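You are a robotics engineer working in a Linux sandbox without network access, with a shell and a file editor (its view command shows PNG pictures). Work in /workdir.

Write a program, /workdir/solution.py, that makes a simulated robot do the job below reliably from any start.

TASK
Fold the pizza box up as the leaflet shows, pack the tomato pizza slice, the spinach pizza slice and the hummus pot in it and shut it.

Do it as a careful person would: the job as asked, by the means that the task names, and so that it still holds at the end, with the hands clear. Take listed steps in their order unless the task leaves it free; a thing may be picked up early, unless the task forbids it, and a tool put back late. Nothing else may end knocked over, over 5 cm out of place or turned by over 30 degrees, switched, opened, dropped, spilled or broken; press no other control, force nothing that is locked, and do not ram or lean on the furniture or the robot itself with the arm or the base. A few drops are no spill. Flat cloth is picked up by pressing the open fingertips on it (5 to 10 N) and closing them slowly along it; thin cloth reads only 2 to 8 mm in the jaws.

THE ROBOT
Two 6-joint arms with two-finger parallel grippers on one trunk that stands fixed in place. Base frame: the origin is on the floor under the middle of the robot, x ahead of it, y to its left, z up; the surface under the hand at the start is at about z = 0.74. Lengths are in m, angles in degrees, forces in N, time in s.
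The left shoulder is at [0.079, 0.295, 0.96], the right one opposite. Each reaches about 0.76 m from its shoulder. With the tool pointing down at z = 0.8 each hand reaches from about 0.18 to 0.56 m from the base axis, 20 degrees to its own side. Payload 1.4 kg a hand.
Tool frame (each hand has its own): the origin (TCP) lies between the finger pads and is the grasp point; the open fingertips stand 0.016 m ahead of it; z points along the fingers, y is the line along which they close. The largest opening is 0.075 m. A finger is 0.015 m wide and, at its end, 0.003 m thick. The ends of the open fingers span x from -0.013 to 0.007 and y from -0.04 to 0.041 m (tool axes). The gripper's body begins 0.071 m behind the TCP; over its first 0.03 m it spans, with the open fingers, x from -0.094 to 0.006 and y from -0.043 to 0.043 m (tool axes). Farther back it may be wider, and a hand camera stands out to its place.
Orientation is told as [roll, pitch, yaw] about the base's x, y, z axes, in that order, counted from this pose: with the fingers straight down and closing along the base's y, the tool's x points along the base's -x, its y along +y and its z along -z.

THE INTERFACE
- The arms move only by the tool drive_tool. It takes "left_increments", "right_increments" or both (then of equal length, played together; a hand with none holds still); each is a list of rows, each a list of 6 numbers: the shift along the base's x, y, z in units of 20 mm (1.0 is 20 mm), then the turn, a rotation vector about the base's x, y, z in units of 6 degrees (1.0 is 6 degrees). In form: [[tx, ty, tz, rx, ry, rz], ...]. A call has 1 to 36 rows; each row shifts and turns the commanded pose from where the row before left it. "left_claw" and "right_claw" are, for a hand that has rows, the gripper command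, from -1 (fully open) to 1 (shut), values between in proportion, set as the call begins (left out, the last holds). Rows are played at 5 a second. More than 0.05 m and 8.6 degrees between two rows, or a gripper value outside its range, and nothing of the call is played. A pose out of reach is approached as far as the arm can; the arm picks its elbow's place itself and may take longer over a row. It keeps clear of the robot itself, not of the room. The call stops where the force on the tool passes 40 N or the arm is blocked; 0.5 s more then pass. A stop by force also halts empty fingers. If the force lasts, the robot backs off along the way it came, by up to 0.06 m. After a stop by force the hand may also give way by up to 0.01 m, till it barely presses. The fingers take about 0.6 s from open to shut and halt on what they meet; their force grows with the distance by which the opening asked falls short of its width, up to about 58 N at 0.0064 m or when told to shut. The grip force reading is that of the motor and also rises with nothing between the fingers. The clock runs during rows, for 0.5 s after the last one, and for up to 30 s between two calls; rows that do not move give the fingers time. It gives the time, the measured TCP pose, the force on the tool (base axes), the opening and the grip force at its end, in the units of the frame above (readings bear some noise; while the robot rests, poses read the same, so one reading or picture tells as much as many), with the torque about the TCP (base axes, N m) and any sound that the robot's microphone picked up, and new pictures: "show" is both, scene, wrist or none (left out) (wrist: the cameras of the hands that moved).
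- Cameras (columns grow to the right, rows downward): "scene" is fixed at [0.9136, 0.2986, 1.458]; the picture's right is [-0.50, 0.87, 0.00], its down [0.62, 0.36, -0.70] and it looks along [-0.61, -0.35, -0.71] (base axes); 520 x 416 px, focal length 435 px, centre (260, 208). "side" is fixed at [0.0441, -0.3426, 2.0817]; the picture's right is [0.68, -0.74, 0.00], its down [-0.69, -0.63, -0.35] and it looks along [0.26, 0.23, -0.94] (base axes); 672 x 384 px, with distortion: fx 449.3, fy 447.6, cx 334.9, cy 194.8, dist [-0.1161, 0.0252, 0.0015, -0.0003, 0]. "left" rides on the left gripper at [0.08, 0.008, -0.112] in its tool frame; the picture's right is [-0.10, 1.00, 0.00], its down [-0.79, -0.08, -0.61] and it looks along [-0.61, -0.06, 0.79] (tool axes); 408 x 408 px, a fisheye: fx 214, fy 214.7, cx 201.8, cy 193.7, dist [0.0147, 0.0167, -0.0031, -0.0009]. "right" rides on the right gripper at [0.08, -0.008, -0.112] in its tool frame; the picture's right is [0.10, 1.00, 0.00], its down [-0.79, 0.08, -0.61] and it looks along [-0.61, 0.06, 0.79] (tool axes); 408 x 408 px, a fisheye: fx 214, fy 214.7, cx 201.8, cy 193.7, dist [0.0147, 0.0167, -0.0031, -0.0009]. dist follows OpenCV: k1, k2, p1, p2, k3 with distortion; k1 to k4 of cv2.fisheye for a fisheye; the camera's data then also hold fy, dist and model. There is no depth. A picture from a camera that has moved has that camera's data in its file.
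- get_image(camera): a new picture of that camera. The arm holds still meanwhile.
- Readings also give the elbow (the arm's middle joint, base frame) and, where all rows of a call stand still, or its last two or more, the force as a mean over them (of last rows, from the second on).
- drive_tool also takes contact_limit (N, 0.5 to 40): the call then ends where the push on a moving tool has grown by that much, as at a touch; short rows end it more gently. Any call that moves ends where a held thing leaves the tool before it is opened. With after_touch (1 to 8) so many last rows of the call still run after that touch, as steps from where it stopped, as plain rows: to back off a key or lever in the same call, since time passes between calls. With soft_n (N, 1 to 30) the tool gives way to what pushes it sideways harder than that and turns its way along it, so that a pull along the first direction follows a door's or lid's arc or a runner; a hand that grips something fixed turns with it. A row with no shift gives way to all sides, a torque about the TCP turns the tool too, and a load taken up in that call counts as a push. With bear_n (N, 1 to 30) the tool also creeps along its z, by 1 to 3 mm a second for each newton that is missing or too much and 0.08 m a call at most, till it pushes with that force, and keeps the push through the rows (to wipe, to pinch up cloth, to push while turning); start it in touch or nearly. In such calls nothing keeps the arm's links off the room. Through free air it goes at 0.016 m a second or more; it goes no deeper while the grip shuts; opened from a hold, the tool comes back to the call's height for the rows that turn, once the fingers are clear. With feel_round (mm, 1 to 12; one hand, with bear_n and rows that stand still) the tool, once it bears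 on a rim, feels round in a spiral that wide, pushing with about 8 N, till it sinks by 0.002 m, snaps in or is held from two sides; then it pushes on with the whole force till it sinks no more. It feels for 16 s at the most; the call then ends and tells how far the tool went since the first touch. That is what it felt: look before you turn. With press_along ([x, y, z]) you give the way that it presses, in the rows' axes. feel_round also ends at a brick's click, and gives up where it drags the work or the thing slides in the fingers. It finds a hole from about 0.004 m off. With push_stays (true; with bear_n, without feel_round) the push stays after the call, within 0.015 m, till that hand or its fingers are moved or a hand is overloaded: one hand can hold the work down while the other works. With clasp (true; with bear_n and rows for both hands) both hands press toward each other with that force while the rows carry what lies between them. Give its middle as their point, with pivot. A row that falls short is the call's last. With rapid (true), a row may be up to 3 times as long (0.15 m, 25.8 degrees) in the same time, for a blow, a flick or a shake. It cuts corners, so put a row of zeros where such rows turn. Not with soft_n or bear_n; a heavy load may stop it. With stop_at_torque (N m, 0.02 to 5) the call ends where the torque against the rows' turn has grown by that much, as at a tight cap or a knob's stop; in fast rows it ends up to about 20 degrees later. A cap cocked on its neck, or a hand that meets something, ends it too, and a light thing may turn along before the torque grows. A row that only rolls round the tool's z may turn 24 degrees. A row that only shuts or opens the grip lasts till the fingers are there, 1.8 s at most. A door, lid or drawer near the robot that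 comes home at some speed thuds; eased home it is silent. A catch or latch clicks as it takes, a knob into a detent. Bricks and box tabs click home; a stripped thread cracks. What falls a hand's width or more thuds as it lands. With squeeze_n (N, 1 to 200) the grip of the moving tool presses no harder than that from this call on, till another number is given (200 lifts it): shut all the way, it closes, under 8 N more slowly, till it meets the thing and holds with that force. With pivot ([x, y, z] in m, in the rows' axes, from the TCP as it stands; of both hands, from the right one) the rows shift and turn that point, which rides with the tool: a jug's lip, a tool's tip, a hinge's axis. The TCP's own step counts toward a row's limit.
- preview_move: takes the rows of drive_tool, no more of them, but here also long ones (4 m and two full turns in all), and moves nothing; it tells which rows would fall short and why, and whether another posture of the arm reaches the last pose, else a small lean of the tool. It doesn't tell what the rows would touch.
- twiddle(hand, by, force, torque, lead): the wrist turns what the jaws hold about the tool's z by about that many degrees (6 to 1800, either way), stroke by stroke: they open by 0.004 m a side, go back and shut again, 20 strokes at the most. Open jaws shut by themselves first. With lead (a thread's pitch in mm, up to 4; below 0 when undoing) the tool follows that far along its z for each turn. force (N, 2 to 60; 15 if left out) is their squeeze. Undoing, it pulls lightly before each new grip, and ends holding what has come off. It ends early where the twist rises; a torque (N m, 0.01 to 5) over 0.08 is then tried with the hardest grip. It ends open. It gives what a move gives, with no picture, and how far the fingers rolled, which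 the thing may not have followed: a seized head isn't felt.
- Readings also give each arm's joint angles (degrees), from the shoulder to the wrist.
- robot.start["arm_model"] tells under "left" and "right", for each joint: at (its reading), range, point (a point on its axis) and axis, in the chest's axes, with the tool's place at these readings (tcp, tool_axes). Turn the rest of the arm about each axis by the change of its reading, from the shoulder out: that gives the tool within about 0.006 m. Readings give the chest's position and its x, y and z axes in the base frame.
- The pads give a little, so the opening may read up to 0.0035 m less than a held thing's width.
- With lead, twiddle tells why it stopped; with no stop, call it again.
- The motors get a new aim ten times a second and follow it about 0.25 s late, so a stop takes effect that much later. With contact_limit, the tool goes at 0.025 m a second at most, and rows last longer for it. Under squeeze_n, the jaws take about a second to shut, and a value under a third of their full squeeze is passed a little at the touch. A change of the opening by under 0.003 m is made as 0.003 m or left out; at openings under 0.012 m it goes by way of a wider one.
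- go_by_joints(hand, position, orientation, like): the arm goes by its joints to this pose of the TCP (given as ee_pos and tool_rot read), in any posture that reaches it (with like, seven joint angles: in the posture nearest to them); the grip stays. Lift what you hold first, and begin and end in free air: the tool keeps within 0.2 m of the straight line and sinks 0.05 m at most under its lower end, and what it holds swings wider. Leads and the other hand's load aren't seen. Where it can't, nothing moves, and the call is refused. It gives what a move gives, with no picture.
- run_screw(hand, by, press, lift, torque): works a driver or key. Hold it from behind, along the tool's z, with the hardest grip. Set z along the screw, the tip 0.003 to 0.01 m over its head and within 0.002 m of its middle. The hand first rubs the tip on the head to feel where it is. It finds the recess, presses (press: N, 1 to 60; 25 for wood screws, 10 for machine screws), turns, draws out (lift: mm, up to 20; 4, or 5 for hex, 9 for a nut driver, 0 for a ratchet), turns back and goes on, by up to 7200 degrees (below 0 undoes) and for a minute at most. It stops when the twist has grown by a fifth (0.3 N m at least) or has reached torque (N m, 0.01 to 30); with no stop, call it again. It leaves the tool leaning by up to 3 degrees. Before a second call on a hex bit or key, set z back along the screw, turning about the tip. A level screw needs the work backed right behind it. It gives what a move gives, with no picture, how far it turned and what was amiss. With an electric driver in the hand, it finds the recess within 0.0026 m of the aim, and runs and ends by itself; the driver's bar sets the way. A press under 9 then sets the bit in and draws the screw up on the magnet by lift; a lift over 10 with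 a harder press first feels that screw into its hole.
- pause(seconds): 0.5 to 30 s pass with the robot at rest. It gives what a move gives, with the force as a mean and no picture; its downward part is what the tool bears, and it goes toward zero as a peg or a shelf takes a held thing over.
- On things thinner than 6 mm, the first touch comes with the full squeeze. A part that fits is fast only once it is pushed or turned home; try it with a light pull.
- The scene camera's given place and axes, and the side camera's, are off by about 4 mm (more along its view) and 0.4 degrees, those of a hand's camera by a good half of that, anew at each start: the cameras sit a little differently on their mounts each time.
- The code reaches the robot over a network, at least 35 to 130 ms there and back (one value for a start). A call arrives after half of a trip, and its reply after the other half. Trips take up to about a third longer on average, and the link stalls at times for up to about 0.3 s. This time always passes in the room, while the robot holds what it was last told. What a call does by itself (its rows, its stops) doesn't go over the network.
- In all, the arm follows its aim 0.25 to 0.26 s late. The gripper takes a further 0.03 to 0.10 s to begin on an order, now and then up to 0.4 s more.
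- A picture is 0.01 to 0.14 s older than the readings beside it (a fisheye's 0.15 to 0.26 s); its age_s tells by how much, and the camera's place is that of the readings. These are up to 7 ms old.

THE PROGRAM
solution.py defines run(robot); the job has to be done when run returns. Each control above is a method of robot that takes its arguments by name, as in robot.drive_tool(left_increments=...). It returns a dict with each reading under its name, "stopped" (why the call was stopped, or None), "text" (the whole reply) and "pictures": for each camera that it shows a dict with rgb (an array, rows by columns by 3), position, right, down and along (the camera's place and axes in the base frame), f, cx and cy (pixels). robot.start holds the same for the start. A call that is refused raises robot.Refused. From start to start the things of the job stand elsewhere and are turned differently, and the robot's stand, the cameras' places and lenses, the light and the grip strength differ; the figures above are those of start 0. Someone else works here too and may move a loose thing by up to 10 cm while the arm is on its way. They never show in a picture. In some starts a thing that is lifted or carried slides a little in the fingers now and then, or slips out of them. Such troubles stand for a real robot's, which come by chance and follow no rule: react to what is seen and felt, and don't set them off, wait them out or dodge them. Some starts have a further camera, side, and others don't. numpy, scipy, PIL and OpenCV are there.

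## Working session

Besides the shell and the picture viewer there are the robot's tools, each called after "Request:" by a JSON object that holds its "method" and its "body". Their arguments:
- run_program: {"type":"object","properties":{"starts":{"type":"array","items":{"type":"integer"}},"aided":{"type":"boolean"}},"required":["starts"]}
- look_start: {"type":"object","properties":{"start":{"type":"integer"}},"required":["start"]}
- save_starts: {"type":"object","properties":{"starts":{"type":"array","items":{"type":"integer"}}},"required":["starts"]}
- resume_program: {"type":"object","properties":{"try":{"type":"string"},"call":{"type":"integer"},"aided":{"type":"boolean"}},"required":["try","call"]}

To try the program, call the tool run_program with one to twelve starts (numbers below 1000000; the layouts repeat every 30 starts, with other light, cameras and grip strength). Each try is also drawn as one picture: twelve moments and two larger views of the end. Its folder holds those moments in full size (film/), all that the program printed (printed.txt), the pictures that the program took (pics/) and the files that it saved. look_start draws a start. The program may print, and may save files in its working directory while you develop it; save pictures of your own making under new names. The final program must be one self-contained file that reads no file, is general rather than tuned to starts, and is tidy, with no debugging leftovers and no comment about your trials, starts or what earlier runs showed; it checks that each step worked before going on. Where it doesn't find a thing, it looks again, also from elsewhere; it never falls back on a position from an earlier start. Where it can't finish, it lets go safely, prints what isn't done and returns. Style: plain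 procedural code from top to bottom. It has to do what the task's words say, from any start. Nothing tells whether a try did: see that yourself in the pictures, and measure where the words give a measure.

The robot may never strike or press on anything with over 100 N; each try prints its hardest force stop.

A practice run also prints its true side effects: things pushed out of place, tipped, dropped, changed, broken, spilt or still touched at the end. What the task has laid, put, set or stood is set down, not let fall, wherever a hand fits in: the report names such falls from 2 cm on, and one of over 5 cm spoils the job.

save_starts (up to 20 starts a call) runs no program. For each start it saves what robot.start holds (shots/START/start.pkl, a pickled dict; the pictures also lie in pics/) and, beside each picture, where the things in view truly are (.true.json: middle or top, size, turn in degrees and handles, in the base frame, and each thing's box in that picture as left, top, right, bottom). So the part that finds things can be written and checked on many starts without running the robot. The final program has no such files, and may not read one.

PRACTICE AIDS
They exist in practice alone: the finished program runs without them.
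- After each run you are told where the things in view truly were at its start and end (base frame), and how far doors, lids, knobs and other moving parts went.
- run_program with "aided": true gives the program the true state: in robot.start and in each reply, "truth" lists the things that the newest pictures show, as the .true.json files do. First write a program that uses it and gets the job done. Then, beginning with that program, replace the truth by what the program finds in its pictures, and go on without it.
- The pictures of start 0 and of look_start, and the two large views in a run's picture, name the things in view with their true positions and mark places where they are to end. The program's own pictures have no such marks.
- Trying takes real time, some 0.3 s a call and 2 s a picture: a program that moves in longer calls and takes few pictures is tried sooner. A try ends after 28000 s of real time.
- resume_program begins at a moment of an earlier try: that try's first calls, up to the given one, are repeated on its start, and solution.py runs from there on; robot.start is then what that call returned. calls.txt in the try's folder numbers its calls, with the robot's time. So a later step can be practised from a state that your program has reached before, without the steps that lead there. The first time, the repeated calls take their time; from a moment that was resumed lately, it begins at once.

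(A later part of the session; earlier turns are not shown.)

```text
truly, at the start (base frame, m): pizza box middle [0.434, -0.175, 0.741], turned 156.0 degrees; tomato pizza slice middle [0.307, 0.162, 0.748], turned 53.0 degrees; pizza box inside top [0.433, -0.177, 0.743], turned 156.0 degrees; spinach pizza slice middle [0.509, 0.075, 0.748], turned -88.0 degrees; hummus pot middle [0.605, 0.158, 0.75], turned -171.0 degrees; pizza box right side middle [0.328, -0.127, 0.741], turned to 0.0 degrees (shut 90.0, open 0.0); pizza box right back ear middle [0.285, -0.224, 0.741], turned to 0.0 degrees (shut 90.0, open 0.0); pizza box back wall middle [0.39, -0.272, 0.741], turned to -0.0 degrees (shut 90.0, open 0.0); pan support middle [0.409, 0.244, 0.781], turned 90.0 degrees; pan support middle [0.453, 0.244, 0.781], turned 90.0 degrees; pizza box right front ear middle [0.372, -0.029, 0.741], turned to -0.0 degrees (shut 90.0, open 0.0); pizza box right lid wing middle [0.251, -0.323, 0.741], turned to 0.0 degrees (shut 90.0, open 0.0); pizza box front wall middle [0.478, -0.078, 0.741], turned to -0.0 degrees (shut 90.0, open 0.0); pizza box lid middle [0.349, -0.364, 0.741], turned to 0.0 degrees (shut 90.0, open 0.0); pan support middle [0.497, 0.244, 0.781], turned 90.0 degrees; pizza box left side middle [0.54, -0.223, 0.741], turned to 0.0 degrees (shut 90.0, open 0.0)
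truly, at the end (base frame, m): pizza box inside top [0.363, -0.033, 0.743], turned -172.0 degrees; pan support middle [0.409, 0.244, 0.781], turned 90.0 degrees; pan support middle [0.453, 0.244, 0.781], turned 90.0 degrees; small enamel disc middle [0.298, 0.34, 0.747], turned -90.0 degrees; pizza box back wall middle [0.374, -0.113, 0.766], turned to 87.6 degrees (shut 90.0, open 0.0); pan support middle [0.497, 0.244, 0.781], turned 90.0 degrees; small flame crown middle [0.298, 0.412, 0.75], turned -90.0 degrees; enamel ring middle [0.408, 0.377, 0.747], turned -90.0 degrees; pizza box wall top middle [0.353, 0.046, 0.79], turned to 93.0 degrees (shut 90.0, open 0.0); drying block middle [0.475, 0.258, 0.752], turned -90.0 degrees; pizza box front wall middle [0.352, 0.05, 0.766], turned to 89.4 degrees (shut 90.0, open 0.0); pizza box inner wall middle [0.353, 0.043, 0.766], turned to 86.1 degrees (shut 90.0, open 0.0); pizza box lid middle [0.364, -0.038, 0.787], turned to 94.8 degrees (shut 90.0, open 0.0); pizza box right lid wing middle [0.278, -0.047, 0.768], turned to 92.5 degrees (shut 90.0, open 0.0); pan support middle [0.541, 0.244, 0.781], turned 90.0 degrees; pizza box lid flap middle [0.354, 0.038, 0.764], turned to 84.9 degrees (shut 90.0, open 0.0)
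truly, parts that move: pizza box right side turns from 90 (shut) to 0 (open) degrees: 0 at the start, 0 to 152.1 on the way, 89.6 at the end; pizza box right back ear turns from 90 (shut) to 0 (open) degrees: 0 at the start, -48.5 to 161 on the way, 89.4 at the end; pizza box back wall turns from 90 (shut) to 0 (open) degrees: -0 at the start, -1.2 to 90.5 on the way, 87.6 at the end; pizza box right front ear turns from 90 (shut) to 0 (open) degrees: -0 at the start, -48.5 to 160.7 on the way, 89.6 at the end; pizza box right lid wing turns from 90 (shut) to 0 (open) degrees: 0 at the start, 0 to 164.6 on the way, 92.5 at the end; pizza box front wall turns from 90 (shut) to 0 (open) degrees: -0 at the start, -2 to 90.8 on the way, 89.4 at the end; pizza box lid turns from 90 (shut) to 0 (open) degrees: 0 at the start, -0.5 to 94.8 on the way, 94.8 at the end; pizza box left side turns from 90 (shut) to 0 (open) degrees: 0 at the start, 0 to 149.3 on the way, 89.6 at the end

start 207: the program ran to its end; ended at 1555 s after 770 calls; force stops 0; side effects: none; picture: runs/124_start207/film.png
truly, at the start (base frame, m): pizza box middle [0.471, -0.19, 0.741], turned 176.0 degrees; tomato pizza slice middle [0.321, 0.158, 0.748], turned -88.0 degrees; pizza box inside top [0.471, -0.191, 0.743], turned 176.0 degrees; spinach pizza slice middle [0.345, 0.068, 0.748], turned -112.0 degrees; hummus pot middle [0.519, 0.144, 0.75], turned 170.0 degrees; pizza box right side middle [0.355, -0.181, 0.741], turned to 0.0 degrees (shut 90.0, open 0.0); pizza box right back ear middle [0.347, -0.286, 0.741], turned to 0.0 degrees (shut 90.0, open 0.0); small flame crown middle [0.298, 0.412, 0.75], turned -90.0 degrees; pizza box right front ear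 middle [0.363, -0.074, 0.741], turned to -0.0 degrees (shut 90.0, open 0.0); small enamel disc middle [0.298, 0.34, 0.747], turned -90.0 degrees; pizza box back wall middle [0.463, -0.296, 0.741], turned to -0.0 degrees (shut 90.0, open 0.0); enamel ring middle [0.408, 0.377, 0.747], turned -90.0 degrees; pizza box front wall middle [0.479, -0.084, 0.741], turned to -0.0 degrees (shut 90.0, open 0.0); pizza box right lid wing middle [0.349, -0.391, 0.741], turned to 0.0 degrees (shut 90.0, open 0.0); pizza box wall top middle [0.481, -0.056, 0.741], turned to -0.0 degrees (shut 90.0, open 0.0); pan support middle [0.409, 0.244, 0.781], turned 90.0 degrees
truly, at the end (base frame, m): pan support middle [0.409, 0.244, 0.781], turned 90.0 degrees; pan support middle [0.453, 0.244, 0.781], turned 90.0 degrees; small enamel disc middle [0.298, 0.34, 0.747], turned -90.0 degrees; pan support middle [0.497, 0.244, 0.781], turned 90.0 degrees; pizza box back wall middle [0.372, -0.128, 0.766], turned to 87.7 degrees (shut 90.0, open 0.0); small flame crown middle [0.298, 0.412, 0.75], turned -90.0 degrees; enamel ring middle [0.408, 0.377, 0.747], turned -90.0 degrees; drying block middle [0.475, 0.258, 0.752], turned -90.0 degrees; pizza box wall top middle [0.357, 0.032, 0.79], turned to 91.0 degrees (shut 90.0, open 0.0); pizza box front wall middle [0.357, 0.036, 0.766], turned to 89.4 degrees (shut 90.0, open 0.0); pan support middle [0.541, 0.244, 0.781], turned 90.0 degrees; pizza box lid middle [0.365, -0.053, 0.787], turned to 94.7 degrees (shut 90.0, open 0.0); pizza box inner wall middle [0.358, 0.028, 0.766], turned to 88.2 degrees (shut 90.0, open 0.0); pizza box right lid wing middle [0.277, -0.058, 0.768], turned to 88.4 degrees (shut 90.0, open 0.0); pizza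 box lid flap middle [0.358, 0.024, 0.764], turned to 85.0 degrees (shut 90.0, open 0.0); pizza box right side middle [0.273, -0.054, 0.766], turned to 89.6 degrees (shut 90.0, open 0.0)
truly, parts that move: pizza box right side turns from 90 (shut) to 0 (open) degrees: 0 at the start, 0 to 151.8 on the way, 89.6 at the end; pizza box right back ear turns from 90 (shut) to 0 (open) degrees: 0 at the start, -47.3 to 160.4 on the way, 89.4 at the end; pizza box right front ear turns from 90 (shut) to 0 (open) degrees: -0 at the start, -47.3 to 160.7 on the way, 89.6 at the end; pizza box back wall turns from 90 (shut) to 0 (open) degrees: -0 at the start, -1.2 to 90.5 on the way, 87.7 at the end; pizza box front wall turns from 90 (shut) to 0 (open) degrees: -0 at the start, -2.8 to 90.7 on the way, 89.4 at the end; pizza box right lid wing turns from 90 (shut) to 0 (open) degrees: 0 at the start, 0 to 161.2 on the way, 88.4 at the end; pizza box wall top turns from 90 (shut) to 0 (open) degrees: -0 at the start, -4 to 105 on the way, 91 at the end; pizza box lid turns from 90 (shut) to 0 (open) degrees: 0 at the start, -0.5 to 94.7 on the way, 94.7 at the end

start 208: the program ran to its end; ended at 1595 s after 802 calls; force stops 0; side effects: none; picture: runs/124_start208/film.png
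truly, at the start (base frame, m): pizza box middle [0.387, -0.124, 0.741], turned -176.0 degrees; tomato pizza slice middle [0.326, 0.181, 0.748], turned -153.0 degrees; pizza box inside top [0.387, -0.126, 0.743], turned -176.0 degrees; spinach pizza slice middle [0.573, 0.091, 0.748], turned 11.0 degrees; hummus pot middle [0.711, 0.115, 0.75], turned -168.0 degrees; pan support middle [0.409, 0.244, 0.781], turned 90.0 degrees; pan support middle [0.453, 0.244, 0.781], turned 90.0 degrees; pizza box back wall middle [0.395, -0.23, 0.741], turned to -0.0 degrees (shut 90.0, open 0.0); pizza box right side middle [0.271, -0.133, 0.741], turned to 0.0 degrees (shut 90.0, open 0.0); pan support middle [0.497, 0.244, 0.781], turned 90.0 degrees; pizza box right back ear middle [0.28, -0.238, 0.741], turned to 0.0 degrees (shut 90.0, open 0.0); drying block middle [0.475, 0.258, 0.752], turned -90.0 degrees; small enamel disc middle [0.298, 0.34, 0.747], turned -90.0 degrees; pizza box front wall middle [0.379, -0.018, 0.741], turned to -0.0 degrees (shut 90.0, open 0.0); pan support middle [0.541, 0.244, 0.781], turned 90.0 degrees; pizza box left side middle [0.503, -0.115, 0.741], turned to 0.0 degrees (shut 90.0, open 0.0)
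truly, at the end (base frame, m): pan support middle [0.409, 0.244, 0.781], turned 90.0 degrees; pan support middle [0.453, 0.244, 0.781], turned 90.0 degrees; small enamel disc middle [0.298, 0.34, 0.747], turned -90.0 degrees; pan support middle [0.497, 0.244, 0.781], turned 90.0 degrees; pizza box back wall middle [0.378, -0.125, 0.766], turned to 87.6 degrees (shut 90.0, open 0.0); small flame crown middle [0.298, 0.412, 0.75], turned -90.0 degrees; enamel ring middle [0.408, 0.377, 0.747], turned -90.0 degrees; drying block middle [0.475, 0.258, 0.752], turned -90.0 degrees; pizza box wall top middle [0.361, 0.036, 0.79], turned to 91.5 degrees (shut 90.0, open 0.0); pizza box front wall middle [0.36, 0.039, 0.766], turned to 89.4 degrees (shut 90.0, open 0.0); pan support middle [0.541, 0.244, 0.781], turned 90.0 degrees; pizza box inner wall middle [0.361, 0.032, 0.766], turned to 87.7 degrees (shut 90.0, open 0.0); pizza box right lid wing middle [0.284, -0.056, 0.768], turned to 92.2 degrees (shut 90.0, open 0.0); pizza box lid flap middle [0.362, 0.027, 0.764], turned to 85.0 degrees (shut 90.0, open 0.0); pizza box lid middle [0.37, -0.05, 0.787], turned to 94.7 degrees (shut 90.0, open 0.0); pizza box right side middle [0.278, -0.052, 0.766], turned to 89.6 degrees (shut 90.0, open 0.0)
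truly, parts that move: pizza box back wall turns from 90 (shut) to 0 (open) degrees: -0 at the start, -1.2 to 90.5 on the way, 87.6 at the end; pizza box right side turns from 90 (shut) to 0 (open) degrees: 0 at the start, 0 to 156.1 on the way, 89.6 at the end; pizza box right back ear turns from 90 (shut) to 0 (open) degrees: 0 at the start, -61.8 to 160.7 on the way, 89.4 at the end; pizza box front wall turns from 90 (shut) to 0 (open) degrees: -0 at the start, -2.8 to 90.6 on the way, 89.4 at the end; pizza box left side turns from 90 (shut) to 0 (open) degrees: 0 at the start, 0 to 145.3 on the way, 89.6 at the end; pizza box right lid wing turns from 90 (shut) to 0 (open) degrees: 0 at the start, 0 to 164.9 on the way, 92.2 at the end; pizza box inner wall turns from 90 (shut) to 0 (open) degrees: 0 at the start, 0 to 110.2 on the way, 87.7 at the end; pizza box lid turns from 90 (shut) to 0 (open) degrees: 0 at the start, -0.5 to 94.7 on the way, 94.7 at the end

start 209: the program ran to its end; ended at 1430 s after 742 calls; force stops 0; side effects: none; picture: runs/124_start209/film.png
truly, at the start (base frame, m): pizza box middle [0.452, -0.122, 0.741], turned 156.0 degrees; tomato pizza slice middle [0.383, 0.239, 0.748], turned -170.0 degrees; pizza box inside top [0.451, -0.123, 0.743], turned 156.0 degrees; spinach pizza slice middle [0.574, 0.12, 0.748], turned 164.0 degrees; hummus pot middle [0.374, 0.123, 0.75], turned 155.0 degrees; pizza box right back ear middle [0.303, -0.17, 0.741], turned to 0.0 degrees (shut 90.0, open 0.0); pizza box back wall middle [0.408, -0.218, 0.741], turned to -0.0 degrees (shut 90.0, open 0.0); pizza box right side middle [0.346, -0.074, 0.741], turned to 0.0 degrees (shut 90.0, open 0.0); pizza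 box right lid wing middle [0.268, -0.269, 0.741], turned to 0.0 degrees (shut 90.0, open 0.0); pizza box lid middle [0.366, -0.31, 0.741], turned to 0.0 degrees (shut 90.0, open 0.0); pizza box left back ear middle [0.514, -0.266, 0.741], turned to 0.0 degrees (shut 90.0, open 0.0); pizza box right front ear middle [0.391, 0.024, 0.741], turned to -0.0 degrees (shut 90.0, open 0.0); pan support middle [0.459, 0.244, 0.781], turned 90.0 degrees; pizza box front wall middle [0.496, -0.025, 0.741], turned to -0.0 degrees (shut 90.0, open 0.0); pizza box left side middle [0.558, -0.17, 0.741], turned to 0.0 degrees (shut 90.0, open 0.0); pizza box left lid wing middle [0.461, -0.357, 0.741], turned to 0.0 degrees (shut 90.0, open 0.0)
truly, at the end (base frame, m): pizza box inside top [0.379, -0.036, 0.743], turned -174.0 degrees; pan support middle [0.459, 0.244, 0.781], turned 90.0 degrees; small enamel disc middle [0.348, 0.34, 0.747], turned -90.0 degrees; pan support middle [0.503, 0.244, 0.781], turned 90.0 degrees; pizza box wall top middle [0.37, 0.044, 0.79], turned to 93.1 degrees (shut 90.0, open 0.0); small flame crown middle [0.348, 0.412, 0.75], turned -90.0 degrees; pizza box back wall middle [0.387, -0.117, 0.766], turned to 87.6 degrees (shut 90.0, open 0.0); pizza box front wall middle [0.37, 0.047, 0.766], turned to 89.4 degrees (shut 90.0, open 0.0); pizza box inner wall middle [0.371, 0.04, 0.766], turned to 86.1 degrees (shut 90.0, open 0.0); enamel ring middle [0.458, 0.377, 0.747], turned -90.0 degrees; pan support middle [0.547, 0.244, 0.781], turned 90.0 degrees; pizza box lid flap middle [0.371, 0.035, 0.764], turned to 85.0 degrees (shut 90.0, open 0.0); drying block middle [0.525, 0.258, 0.752], turned -90.0 degrees; pizza box right lid wing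 middle [0.293, -0.048, 0.769], turned to 91.0 degrees (shut 90.0, open 0.0); pizza box lid middle [0.379, -0.042, 0.787], turned to 94.7 degrees (shut 90.0, open 0.0); pizza box right side middle [0.288, -0.044, 0.766], turned to 89.6 degrees (shut 90.0, open 0.0)
truly, parts that move: pizza box right back ear turns from 90 (shut) to 0 (open) degrees: 0 at the start, -68.4 to 159.8 on the way, 89.4 at the end; pizza box back wall turns from 90 (shut) to 0 (open) degrees: -0 at the start, -1.2 to 90.5 on the way, 87.6 at the end; pizza box right side turns from 90 (shut) to 0 (open) degrees: 0 at the start, 0 to 158.1 on the way, 89.6 at the end; pizza box right lid wing turns from 90 (shut) to 0 (open) degrees: 0 at the start, 0 to 163.3 on the way, 91 at the end; pizza box lid turns from 90 (shut) to 0 (open) degrees: 0 at the start, -0.3 to 94.7 on the way, 94.7 at the end; pizza box left back ear turns from 90 (shut) to 0 (open) degrees: 0 at the start, -48.1 to 158.9 on the way, 89.4 at the end; pizza box right front ear turns from 90 (shut) to 0 (open) degrees: -0 at the start, -68.4 to 160.3 on the way, 89.6 at the end; pizza box front wall turns from 90 (shut) to 0 (open) degrees: -0 at the start, -2.4 to 90.6 on the way, 89.4 at the end

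start 210: the program ran to its end; ended at 1554 s after 821 calls; force stops 1, the hardest at 40 N; side effects: none; picture: runs/124_start210/film.png
truly, at the start (base frame, m): pizza box middle [0.342, -0.09, 0.741], turned 169.0 degrees; tomato pizza slice middle [0.26, 0.268, 0.748], turned 170.0 degrees; pizza box inside top [0.342, -0.092, 0.743], turned 169.0 degrees; spinach pizza slice middle [0.411, 0.136, 0.748], turned -100.0 degrees; hummus pot middle [0.58, 0.241, 0.75], turned 59.0 degrees; pizza box right side middle [0.228, -0.068, 0.741], turned to 0.0 degrees (shut 90.0, open 0.0); pizza box front wall middle [0.363, 0.014, 0.741], turned to -0.0 degrees (shut 90.0, open 0.0); pizza box back wall middle [0.322, -0.195, 0.741], turned to -0.0 degrees (shut 90.0, open 0.0); pizza box wall top middle [0.368, 0.041, 0.741], turned to -0.0 degrees (shut 90.0, open 0.0); pizza box right front ear middle [0.249, 0.037, 0.741], turned to -0.0 degrees (shut 90.0, open 0.0); pizza box left side middle [0.456, -0.113, 0.741], turned to 0.0 degrees (shut 90.0, open 0.0); pizza box right back ear middle [0.208, -0.172, 0.741], turned to 0.0 degrees (shut 90.0, open 0.0); pizza box inner wall middle [0.373, 0.068, 0.741], turned to 0.0 degrees (shut 90.0, open 0.0); pan support middle [0.359, 0.294, 0.781], turned 90.0 degrees; pizza box left front ear middle [0.477, -0.007, 0.741], turned to -0.0 degrees (shut 90.0, open 0.0); pizza box left back ear middle [0.436, -0.216, 0.741], turned to 0.0 degrees (shut 90.0, open 0.0)
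truly, at the end (base frame, m): pizza box inside top [0.378, -0.043, 0.743], turned -174.0 degrees; pan support middle [0.359, 0.294, 0.781], turned 90.0 degrees; pan support middle [0.403, 0.294, 0.781], turned 90.0 degrees; pan support middle [0.447, 0.294, 0.781], turned 90.0 degrees; drying block middle [0.425, 0.308, 0.752], turned -90.0 degrees; pan support middle [0.491, 0.294, 0.781], turned 90.0 degrees; small enamel disc middle [0.248, 0.39, 0.747], turned -90.0 degrees; pizza box back wall middle [0.386, -0.124, 0.766], turned to 87.6 degrees (shut 90.0, open 0.0); pizza box wall top middle [0.37, 0.037, 0.79], turned to 92.8 degrees (shut 90.0, open 0.0); enamel ring middle [0.358, 0.427, 0.747], turned -90.0 degrees; pizza box front wall middle [0.369, 0.04, 0.766], turned to 89.4 degrees (shut 90.0, open 0.0); pizza box right lid wing middle [0.292, -0.055, 0.768], turned to 92.7 degrees (shut 90.0, open 0.0); pizza box inner wall middle [0.37, 0.033, 0.766], turned to 86.4 degrees (shut 90.0, open 0.0); pizza box lid middle [0.378, -0.048, 0.787], turned to 94.8 degrees (shut 90.0, open 0.0); pizza box right side middle [0.286, -0.051, 0.766], turned to 89.7 degrees (shut 90.0, open 0.0); pizza box lid flap middle [0.37, 0.028, 0.764], turned to 84.9 degrees (shut 90.0, open 0.0)
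truly, parts that move: pizza box right side turns from 90 (shut) to 0 (open) degrees: 0 at the start, 0 to 158.8 on the way, 89.7 at the end; pizza box front wall turns from 90 (shut) to 0 (open) degrees: -0 at the start, -5.8 to 90.6 on the way, 89.4 at the end; pizza box back wall turns from 90 (shut) to 0 (open) degrees: -0 at the start, -1.2 to 90.5 on the way, 87.6 at the end; pizza box wall top turns from 90 (shut) to 0 (open) degrees: -0 at the start, -4.3 to 105.4 on the way, 92.8 at the end; pizza box right front ear turns from 90 (shut) to 0 (open) degrees: -0 at the start, -70.9 to 160.7 on the way, 89.6 at the end; pizza box left side turns from 90 (shut) to 0 (open) degrees: 0 at the start, 0 to 156.4 on the way, 89.6 at the end; pizza box right back ear turns from 90 (shut) to 0 (open) degrees: 0 at the start, -70.9 to 159.9 on the way, 89.4 at the end; pizza box inner wall turns from 90 (shut) to 0 (open) degrees: 0 at the start, 0 to 110.4 on the way, 86.4 at the end

start 211: the program ran to its end; ended at 1552 s after 821 calls; force stops 0; side effects: none; picture: runs/124_start211/film.png
truly, at the start (base frame, m): pizza box middle [0.458, -0.256, 0.741], turned 164.0 degrees; tomato pizza slice middle [0.575, 0.103, 0.748], turned 177.0 degrees; pizza box inside top [0.458, -0.257, 0.743], turned 164.0 degrees; spinach pizza slice middle [0.463, 0.088, 0.748], turned 120.0 degrees; hummus pot middle [0.353, 0.138, 0.75], turned 107.0 degrees; pizza box right side middle [0.346, -0.224, 0.741], turned to 0.0 degrees (shut 90.0, open 0.0); pizza box right front ear middle [0.376, -0.121, 0.741], turned to -0.0 degrees (shut 90.0, open 0.0); pan support middle [0.409, 0.244, 0.781], turned 90.0 degrees; pan support middle [0.453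, 0.244, 0.781], turned 90.0 degrees; pizza box front wall middle [0.487, -0.153, 0.741], turned to -0.0 degrees (shut 90.0, open 0.0); pizza box right back ear middle [0.318, -0.326, 0.741], turned to 0.0 degrees (shut 90.0, open 0.0); pizza box wall top middle [0.495, -0.127, 0.741], turned to -0.0 degrees (shut 90.0, open 0.0); pizza box inner wall middle [0.502, -0.1, 0.741], turned to 0.0 degrees (shut 90.0, open 0.0); pan support middle [0.497, 0.244, 0.781], turned 90.0 degrees; pizza box back wall middle [0.429, -0.358, 0.741], turned to -0.0 degrees (shut 90.0, open 0.0); drying block middle [0.475, 0.258, 0.752], turned -90.0 degrees
truly, at the end (base frame, m): pan support middle [0.409, 0.244, 0.781], turned 90.0 degrees; pan support middle [0.453, 0.244, 0.781], turned 90.0 degrees; small enamel disc middle [0.298, 0.34, 0.747], turned -90.0 degrees; pizza box back wall middle [0.36, -0.136, 0.766], turned to 87.6 degrees (shut 90.0, open 0.0); pan support middle [0.497, 0.244, 0.781], turned 90.0 degrees; small flame crown middle [0.298, 0.412, 0.75], turned -90.0 degrees; enamel ring middle [0.408, 0.377, 0.747], turned -90.0 degrees; drying block middle [0.475, 0.258, 0.752], turned -90.0 degrees; pizza box lid middle [0.362, -0.06, 0.787], turned to 94.8 degrees (shut 90.0, open 0.0); pizza box wall top middle [0.364, 0.025, 0.79], turned to 91.9 degrees (shut 90.0, open 0.0); pizza box right lid wing middle [0.275, -0.056, 0.768], turned to 92.0 degrees (shut 90.0, open 0.0); pan support middle [0.541, 0.244, 0.781], turned 90.0 degrees; pizza box right side middle [0.27, -0.051, 0.766], turned to 89.6 degrees (shut 90.0, open 0.0); pizza box front wall middle [0.364, 0.029, 0.766], turned to 89.4 degrees (shut 90.0, open 0.0); pizza box inner wall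 middle [0.364, 0.021, 0.766], turned to 87.3 degrees (shut 90.0, open 0.0); pizza box lid flap middle [0.363, 0.017, 0.764], turned to 84.9 degrees (shut 90.0, open 0.0)
truly, parts that move: pizza box right side turns from 90 (shut) to 0 (open) degrees: 0 at the start, 0 to 147.7 on the way, 89.6 at the end; pizza box right front ear turns from 90 (shut) to 0 (open) degrees: -0 at the start, -31.8 to 160.5 on the way, 89.6 at the end; pizza box front wall turns from 90 (shut) to 0 (open) degrees: -0 at the start, -3.7 to 90.8 on the way, 89.4 at the end; pizza box right back ear turns from 90 (shut) to 0 (open) degrees: 0 at the start, -31.8 to 160.4 on the way, 89.4 at the end; pizza box wall top turns from 90 (shut) to 0 (open) degrees: -0 at the start, -4 to 94.3 on the way, 91.9 at the end; pizza box inner wall turns from 90 (shut) to 0 (open) degrees: 0 at the start, 0 to 108.9 on the way, 87.3 at the end; pizza box back wall turns from 90 (shut) to 0 (open) degrees: -0 at the start, -1.2 to 90.5 on the way, 87.6 at the end; pizza box right lid wing turns from 90 (shut) to 0 (open) degrees: 0 at the start, 0 to 164 on the way, 92 at the end
```

```bash
cd /workdir; for d in runs/124_start*; do echo -n "$(basename $d):[$(cat $d/printed.txt | head -c 100)] "; done; echo; python3 - <<'EOF'
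import glob,cv2,numpy as np
ims=[]
for d in sorted(glob.glob('runs/124_start*')):
    L=sorted(glob.glob(d+'/pics/*_left.png'),key=lambda p:int(p.split('/')[-1].split('_')[0]))
    im=cv2.imread(L[-5])[20:300,60:360]; im=cv2.resize(im,None,fx=1.1,fy=1.1)
    cv2.putText(im,d[-3:]+' '+L[-5].split('/')[-1][:-9],(5,18),0,0.6,(0,0,255),2); ims.append(im)
cv2.imwrite('tmp/m.png',np.vstack([np.hstack(ims[i:i+4]) for i in (0,4,8)]))
EOF
```

```text
124_start200:[] 124_start201:[] 124_start202:[] 124_start203:[] 124_start204:[] 124_start205:[] 124_start206:[] 124_start207:[] 124_start208:[] 124_start209:[] 124_start210:[] 124_start211:[] 
```

View /workdir/tmp/m.png

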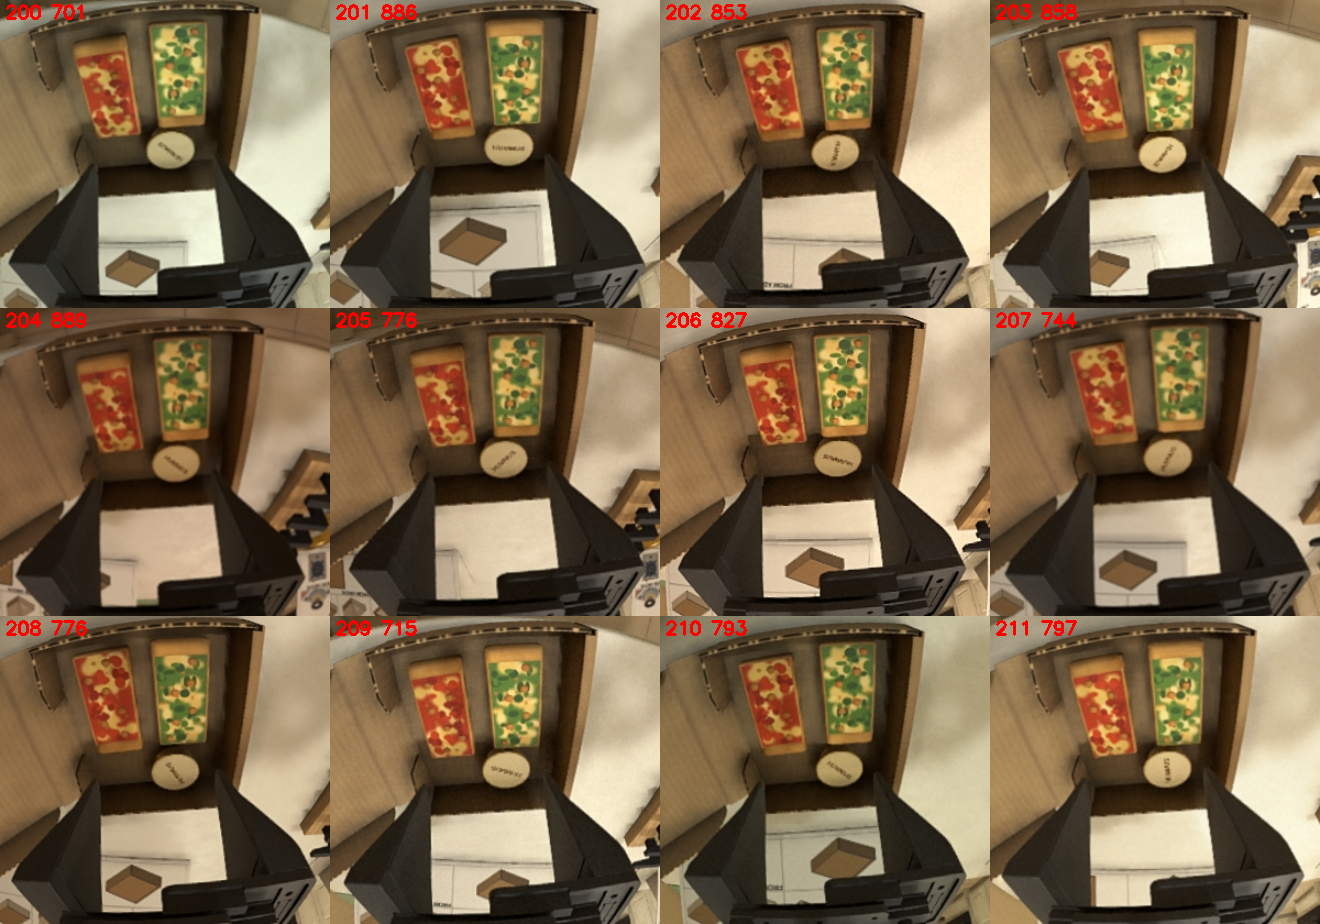

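```bash
cd /workdir && cmp solution.py tmp/final124.py && cmp solution.py final.py && echo same && wc solution.py && python3 tmp/lint.py; ls | head -50
```

```text
same
  2456  16421 122347 solution.py
unused top ['run']
glare_scorer unused {'name', 'R'}
pot_scorer unused {'name'}
near_pot_scorer unused {'name'}
long []
['def trial(start):', 'box = max([box] + [pose(0.016 * way) @ box for way in RING[::4]], key=lambda start: trial(start) + 0.02 * (start is box))', 'print("Not done:", trouble)']
cameras 11; left 145; heard 5; taken 3; play 9; wall 2; stage 5; idle drags 5; attempts 3; reply 7; food 37; box 43; packed 14; far limit 2; doubts 9; near edge 12; robot 8; just sought 4; angles 59; right 159; build.py
final.py
lib.py
old
pics
runs
shots
solution.py
src
start0
tmp
```

Request:
{"method": "run_program", "body": {"starts": [212,213,214,215,216,217,218,219,220,221,222,223]}}

```text
start 212: the program ran to its end; ended at 1873 s after 946 calls; force stops 0; side effects: none; picture: runs/125_start212/film.png
truly, at the start (base frame, m): pizza box middle [0.433, -0.16, 0.741], turned -162.0 degrees; tomato pizza slice middle [0.351, 0.131, 0.748], turned -61.0 degrees; pizza box inside top [0.433, -0.162, 0.743], turned -162.0 degrees; spinach pizza slice middle [0.591, 0.051, 0.748], turned -79.0 degrees; hummus pot middle [0.64, -0.034, 0.75], turned -179.0 degrees; pan support middle [0.459, 0.144, 0.781], turned 90.0 degrees; pizza box right side middle [0.322, -0.196, 0.741], turned to 0.0 degrees (shut 90.0, open 0.0); pizza box right back ear middle [0.355, -0.296, 0.741], turned to 0.0 degrees (shut 90.0, open 0.0); small enamel disc middle [0.348, 0.24, 0.747], turned -90.0 degrees; pizza box back wall middle [0.465, -0.261, 0.741],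 turned to -0.0 degrees (shut 90.0, open 0.0); pan support middle [0.503, 0.144, 0.781], turned 90.0 degrees; pizza box inner wall middle [0.383, -0.006, 0.741], turned to 0.0 degrees (shut 90.0, open 0.0); pizza box right front ear middle [0.29, -0.093, 0.741], turned to -0.0 degrees (shut 90.0, open 0.0); pizza box wall top middle [0.392, -0.032, 0.741], turned to -0.0 degrees (shut 90.0, open 0.0); pizza box right lid wing middle [0.396, -0.393, 0.741], turned to 0.0 degrees (shut 90.0, open 0.0); pizza box front wall middle [0.4, -0.059, 0.741], turned to -0.0 degrees (shut 90.0, open 0.0)
truly, at the end (base frame, m): pizza box inside top [0.366, -0.046, 0.743], turned -169.0 degrees; small enamel disc middle [0.348, 0.24, 0.747], turned -90.0 degrees; small flame crown middle [0.348, 0.312, 0.75], turned -90.0 degrees; pan support middle [0.46, 0.145, 0.781], turned 93.0 degrees; pizza box back wall middle [0.381, -0.125, 0.766], turned to 87.6 degrees (shut 90.0, open 0.0); enamel ring middle [0.458, 0.277, 0.747], turned -90.0 degrees; pizza box wall top middle [0.351, 0.033, 0.791], turned to 89.8 degrees (shut 90.0, open 0.0); pan support middle [0.503, 0.144, 0.781], turned 90.0 degrees; pizza box right lid wing middle [0.281, -0.065, 0.768], turned to 89.8 degrees (shut 90.0, open 0.0); pizza box right side middle [0.276, -0.061, 0.766], turned to 90.2 degrees (shut 90.0, open 0.0); pizza box lid middle [0.367, -0.051, 0.787], turned to 94.9 degrees (shut 90.0, open 0.0); pizza box front wall middle [0.351, 0.036, 0.766], turned to 89.4 degrees (shut 90.0, open 0.0); pizza box inner wall middle [0.352, 0.029, 0.766], turned to 89.4 degrees (shut 90.0, open 0.0); pizza box lid flap middle [0.353, 0.025, 0.764], turned to 84.8 degrees (shut 90.0, open 0.0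); pan support middle [0.547, 0.144, 0.781], turned 90.0 degrees; drying block middle [0.525, 0.158, 0.752], turned -90.0 degrees
truly, parts that move: pizza box right side turns from 90 (shut) to 0 (open) degrees: 0 at the start, 0 to 144.4 on the way, 90.2 at the end; pizza box right back ear turns from 90 (shut) to 0 (open) degrees: 0 at the start, -22.7 to 160.3 on the way, 89.5 at the end; pizza box back wall turns from 90 (shut) to 0 (open) degrees: -0 at the start, -1.2 to 90.5 on the way, 87.6 at the end; pizza box inner wall turns from 90 (shut) to 0 (open) degrees: 0 at the start, 0 to 110 on the way, 89.4 at the end; pizza box right front ear turns from 90 (shut) to 0 (open) degrees: -0 at the start, -22.8 to 160.5 on the way, 89.6 at the end; pizza box wall top turns from 90 (shut) to 0 (open) degrees: -0 at the start, -4.1 to 104.7 on the way, 89.8 at the end; pizza box right lid wing turns from 90 (shut) to 0 (open) degrees: 0 at the start, 0 to 162.2 on the way, 89.8 at the end; pizza box front wall turns from 90 (shut) to 0 (open) degrees: -0 at the start, -3.2 to 90.7 on the way, 89.4 at the end

start 213: the program ran to its end; ended at 1531 s after 770 calls; force stops 0; side effects: none; picture: runs/125_start213/film.png
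truly, at the start (base frame, m): pizza box middle [0.407, -0.19, 0.741], turned 175.0 degrees; tomato pizza slice middle [0.272, 0.158, 0.748], turned 161.0 degrees; pizza box inside top [0.407, -0.192, 0.743], turned 175.0 degrees; spinach pizza slice middle [0.474, 0.101, 0.748], turned -12.0 degrees; hummus pot middle [0.616, 0.213, 0.75], turned 0.0 degrees; burner body middle [0.413, 0.58, 0.788], turned -90.0 degrees; pizza box right side middle [0.292, -0.179, 0.741], turned to 0.0 degrees (shut 90.0, open 0.0); small flame crown middle [0.248, 0.412, 0.75], turned -90.0 degrees; enamel ring middle [0.358, 0.377, 0.747], turned -90.0 degrees; pizza box right front ear middle [0.302, -0.072, 0.741], turned to -0.0 degrees (shut 90.0, open 0.0); pizza box right back ear middle [0.282, -0.284, 0.741], turned to 0.0 degrees (shut 90.0, open 0.0); pizza box front wall middle [0.417, -0.084, 0.741], turned to -0.0 degrees (shut 90.0, open 0.0); small enamel disc middle [0.248, 0.34, 0.747], turned -90.0 degrees; pizza box wall top middle [0.42, -0.056, 0.741], turned to -0.0 degrees (shut 90.0, open 0.0); pizza box back wall middle [0.397, -0.296, 0.741], turned to -0.0 degrees (shut 90.0, open 0.0); pizza box inner wall middle [0.422, -0.029, 0.741], turned to 0.0 degrees (shut 90.0, open 0.0)
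truly, at the end (base frame, m): pizza box inside top [0.355, -0.058, 0.743], turned -175.0 degrees; pan support middle [0.359, 0.244, 0.781], turned 90.0 degrees; pan support middle [0.403, 0.244, 0.781], turned 90.0 degrees; pan support middle [0.447, 0.244, 0.781], turned 90.0 degrees; small enamel disc middle [0.248, 0.34, 0.747], turned -90.0 degrees; pizza box back wall middle [0.362, -0.139, 0.766], turned to 87.6 degrees (shut 90.0, open 0.0); drying block middle [0.425, 0.258, 0.752], turned -90.0 degrees; enamel ring middle [0.358, 0.377, 0.747], turned -90.0 degrees; pan support middle [0.491, 0.244, 0.781], turned 90.0 degrees; small flame crown middle [0.248, 0.412, 0.75], turned -90.0 degrees; pizza box lid middle [0.355, -0.064, 0.787], turned to 94.9 degrees (shut 90.0, open 0.0); pizza box right lid wing middle [0.268, -0.069, 0.768], turned to 89.9 degrees (shut 90.0, open 0.0); pizza box right side middle [0.263, -0.065, 0.766], turned to 89.7 degrees (shut 90.0, open 0.0); pizza box wall top middle [0.347, 0.022, 0.79], turned to 92.9 degrees (shut 90.0, open 0.0); pizza box front wall middle [0.347, 0.025, 0.766], turned to 89.4 degrees (shut 90.0, open 0.0); pizza box inner wall middle [0.347, 0.018, 0.766], turned to 86.2 degrees (shut 90.0, open 0.0)
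truly, parts that move: pizza box right side turns from 90 (shut) to 0 (open) degrees: 0 at the start, 0 to 152.4 on the way, 89.7 at the end; pizza box right front ear turns from 90 (shut) to 0 (open) degrees: -0 at the start, -48.7 to 159.7 on the way, 89.6 at the end; pizza box right back ear turns from 90 (shut) to 0 (open) degrees: 0 at the start, -48.7 to 160.5 on the way, 89.4 at the end; pizza box front wall turns from 90 (shut) to 0 (open) degrees: -0 at the start, -4.2 to 90.7 on the way, 89.4 at the end; pizza box wall top turns from 90 (shut) to 0 (open) degrees: -0 at the start, -3.9 to 102.8 on the way, 92.9 at the end; pizza box back wall turns from 90 (shut) to 0 (open) degrees: -0 at the start, -1.7 to 90.5 on the way, 87.6 at the end; pizza box inner wall turns from 90 (shut) to 0 (open) degrees: 0 at the start, 0 to 109.9 on the way, 86.2 at the end; pizza box right lid wing turns from 90 (shut) to 0 (open) degrees: 0 at the start, 0 to 162.9 on the way, 89.9 at the end

start 214: the program ran to its end; ended at 1671 s after 898 calls; force stops 0; side effects: none; picture: runs/125_start214/film.png
truly, at the start (base frame, m): pizza box middle [0.491, -0.015, 0.741], turned -158.0 degrees; tomato pizza slice middle [0.382, 0.283, 0.748], turned -16.0 degrees; pizza box inside top [0.492, -0.017, 0.743], turned -158.0 degrees; spinach pizza slice middle [0.521, 0.248, 0.748], turned -113.0 degrees; hummus pot middle [0.633, 0.173, 0.75], turned 75.0 degrees; pizza box right side middle [0.384, -0.059, 0.741], turned to 0.0 degrees (shut 90.0, open 0.0); pizza box right front ear middle [0.344, 0.041, 0.741], turned to -0.0 degrees (shut 90.0, open 0.0); pizza box right back ear middle [0.423, -0.157, 0.741], turned to 0.0 degrees (shut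 90.0, open 0.0); pan support middle [0.459, 0.344, 0.781], turned 90.0 degrees; pizza box inner wall middle [0.431, 0.135, 0.741], turned to 0.0 degrees (shut 90.0, open 0.0); pizza box wall top middle [0.441, 0.109, 0.741], turned to -0.0 degrees (shut 90.0, open 0.0); pan support middle [0.503, 0.344, 0.781], turned 90.0 degrees; pizza box front wall middle [0.452, 0.083, 0.741], turned to -0.0 degrees (shut 90.0, open 0.0); small enamel disc middle [0.348, 0.44, 0.747], turned -90.0 degrees; pizza box back wall middle [0.531, -0.114, 0.741], turned to -0.0 degrees (shut 90.0, open 0.0); pan support middle [0.547, 0.344, 0.781], turned 90.0 degrees
truly, at the end (base frame, m): pan support middle [0.459, 0.344, 0.781], turned 90.0 degrees; pizza box wall top middle [0.357, 0.052, 0.79], turned to 93.7 degrees (shut 90.0, open 0.0); pizza box back wall middle [0.378, -0.108, 0.766], turned to 87.6 degrees (shut 90.0, open 0.0); pizza box front wall middle [0.356, 0.055, 0.766], turned to 89.4 degrees (shut 90.0, open 0.0); pizza box inner wall middle [0.357, 0.048, 0.766], turned to 85.5 degrees (shut 90.0, open 0.0); pan support middle [0.503, 0.344, 0.781], turned 90.0 degrees; small enamel disc middle [0.348, 0.44, 0.747], turned -90.0 degrees; pizza box lid flap middle [0.358, 0.044, 0.764], turned to 84.8 degrees (shut 90.0, open 0.0); pizza box right lid wing middle [0.282, -0.042, 0.768], turned to 91.4 degrees (shut 90.0, open 0.0); pizza box lid middle [0.368, -0.033, 0.787], turned to 94.9 degrees (shut 90.0, open 0.0); pizza box right side middle [0.276, -0.038, 0.766], turned to 89.7 degrees (shut 90.0, open 0.0); pan support middle [0.547, 0.344, 0.781], turned 90.0 degrees; drying block middle [0.525, 0.358, 0.752], turned -90.0 degrees; small flame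 crown middle [0.348, 0.512, 0.75], turned -90.0 degrees; enamel ring middle [0.458, 0.477, 0.747], turned -90.0 degrees; pizza box left lid wing middle [0.453, -0.019, 0.768], turned to 92.5 degrees (shut 90.0, open 0.0)
truly, parts that move: pizza box right side turns from 90 (shut) to 0 (open) degrees: 0 at the start, 0 to 153.5 on the way, 89.7 at the end; pizza box right front ear turns from 90 (shut) to 0 (open) degrees: -0 at the start, -53.1 to 160.4 on the way, 89.6 at the end; pizza box right back ear turns from 90 (shut) to 0 (open) degrees: 0 at the start, -53 to 161.2 on the way, 89.4 at the end; pizza box inner wall turns from 90 (shut) to 0 (open) degrees: 0 at the start, 0 to 110.3 on the way, 85.5 at the end; pizza box wall top turns from 90 (shut) to 0 (open) degrees: -0 at the start, -4 to 97 on the way, 93.7 at the end; pizza box front wall turns from 90 (shut) to 0 (open) degrees: -0 at the start, -4.8 to 90.7 on the way, 89.4 at the end; pizza box back wall turns from 90 (shut) to 0 (open) degrees: -0 at the start, -1.1 to 90.5 on the way, 87.6 at the end; pizza box right lid wing turns from 90 (shut) to 0 (open) degrees: 0 at the start, 0 to 167.6 on the way, 91.4 at the end

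start 215: the program ran to its end; ended at 1466 s after 753 calls; force stops 0; side effects: none; picture: runs/125_start215/film.png
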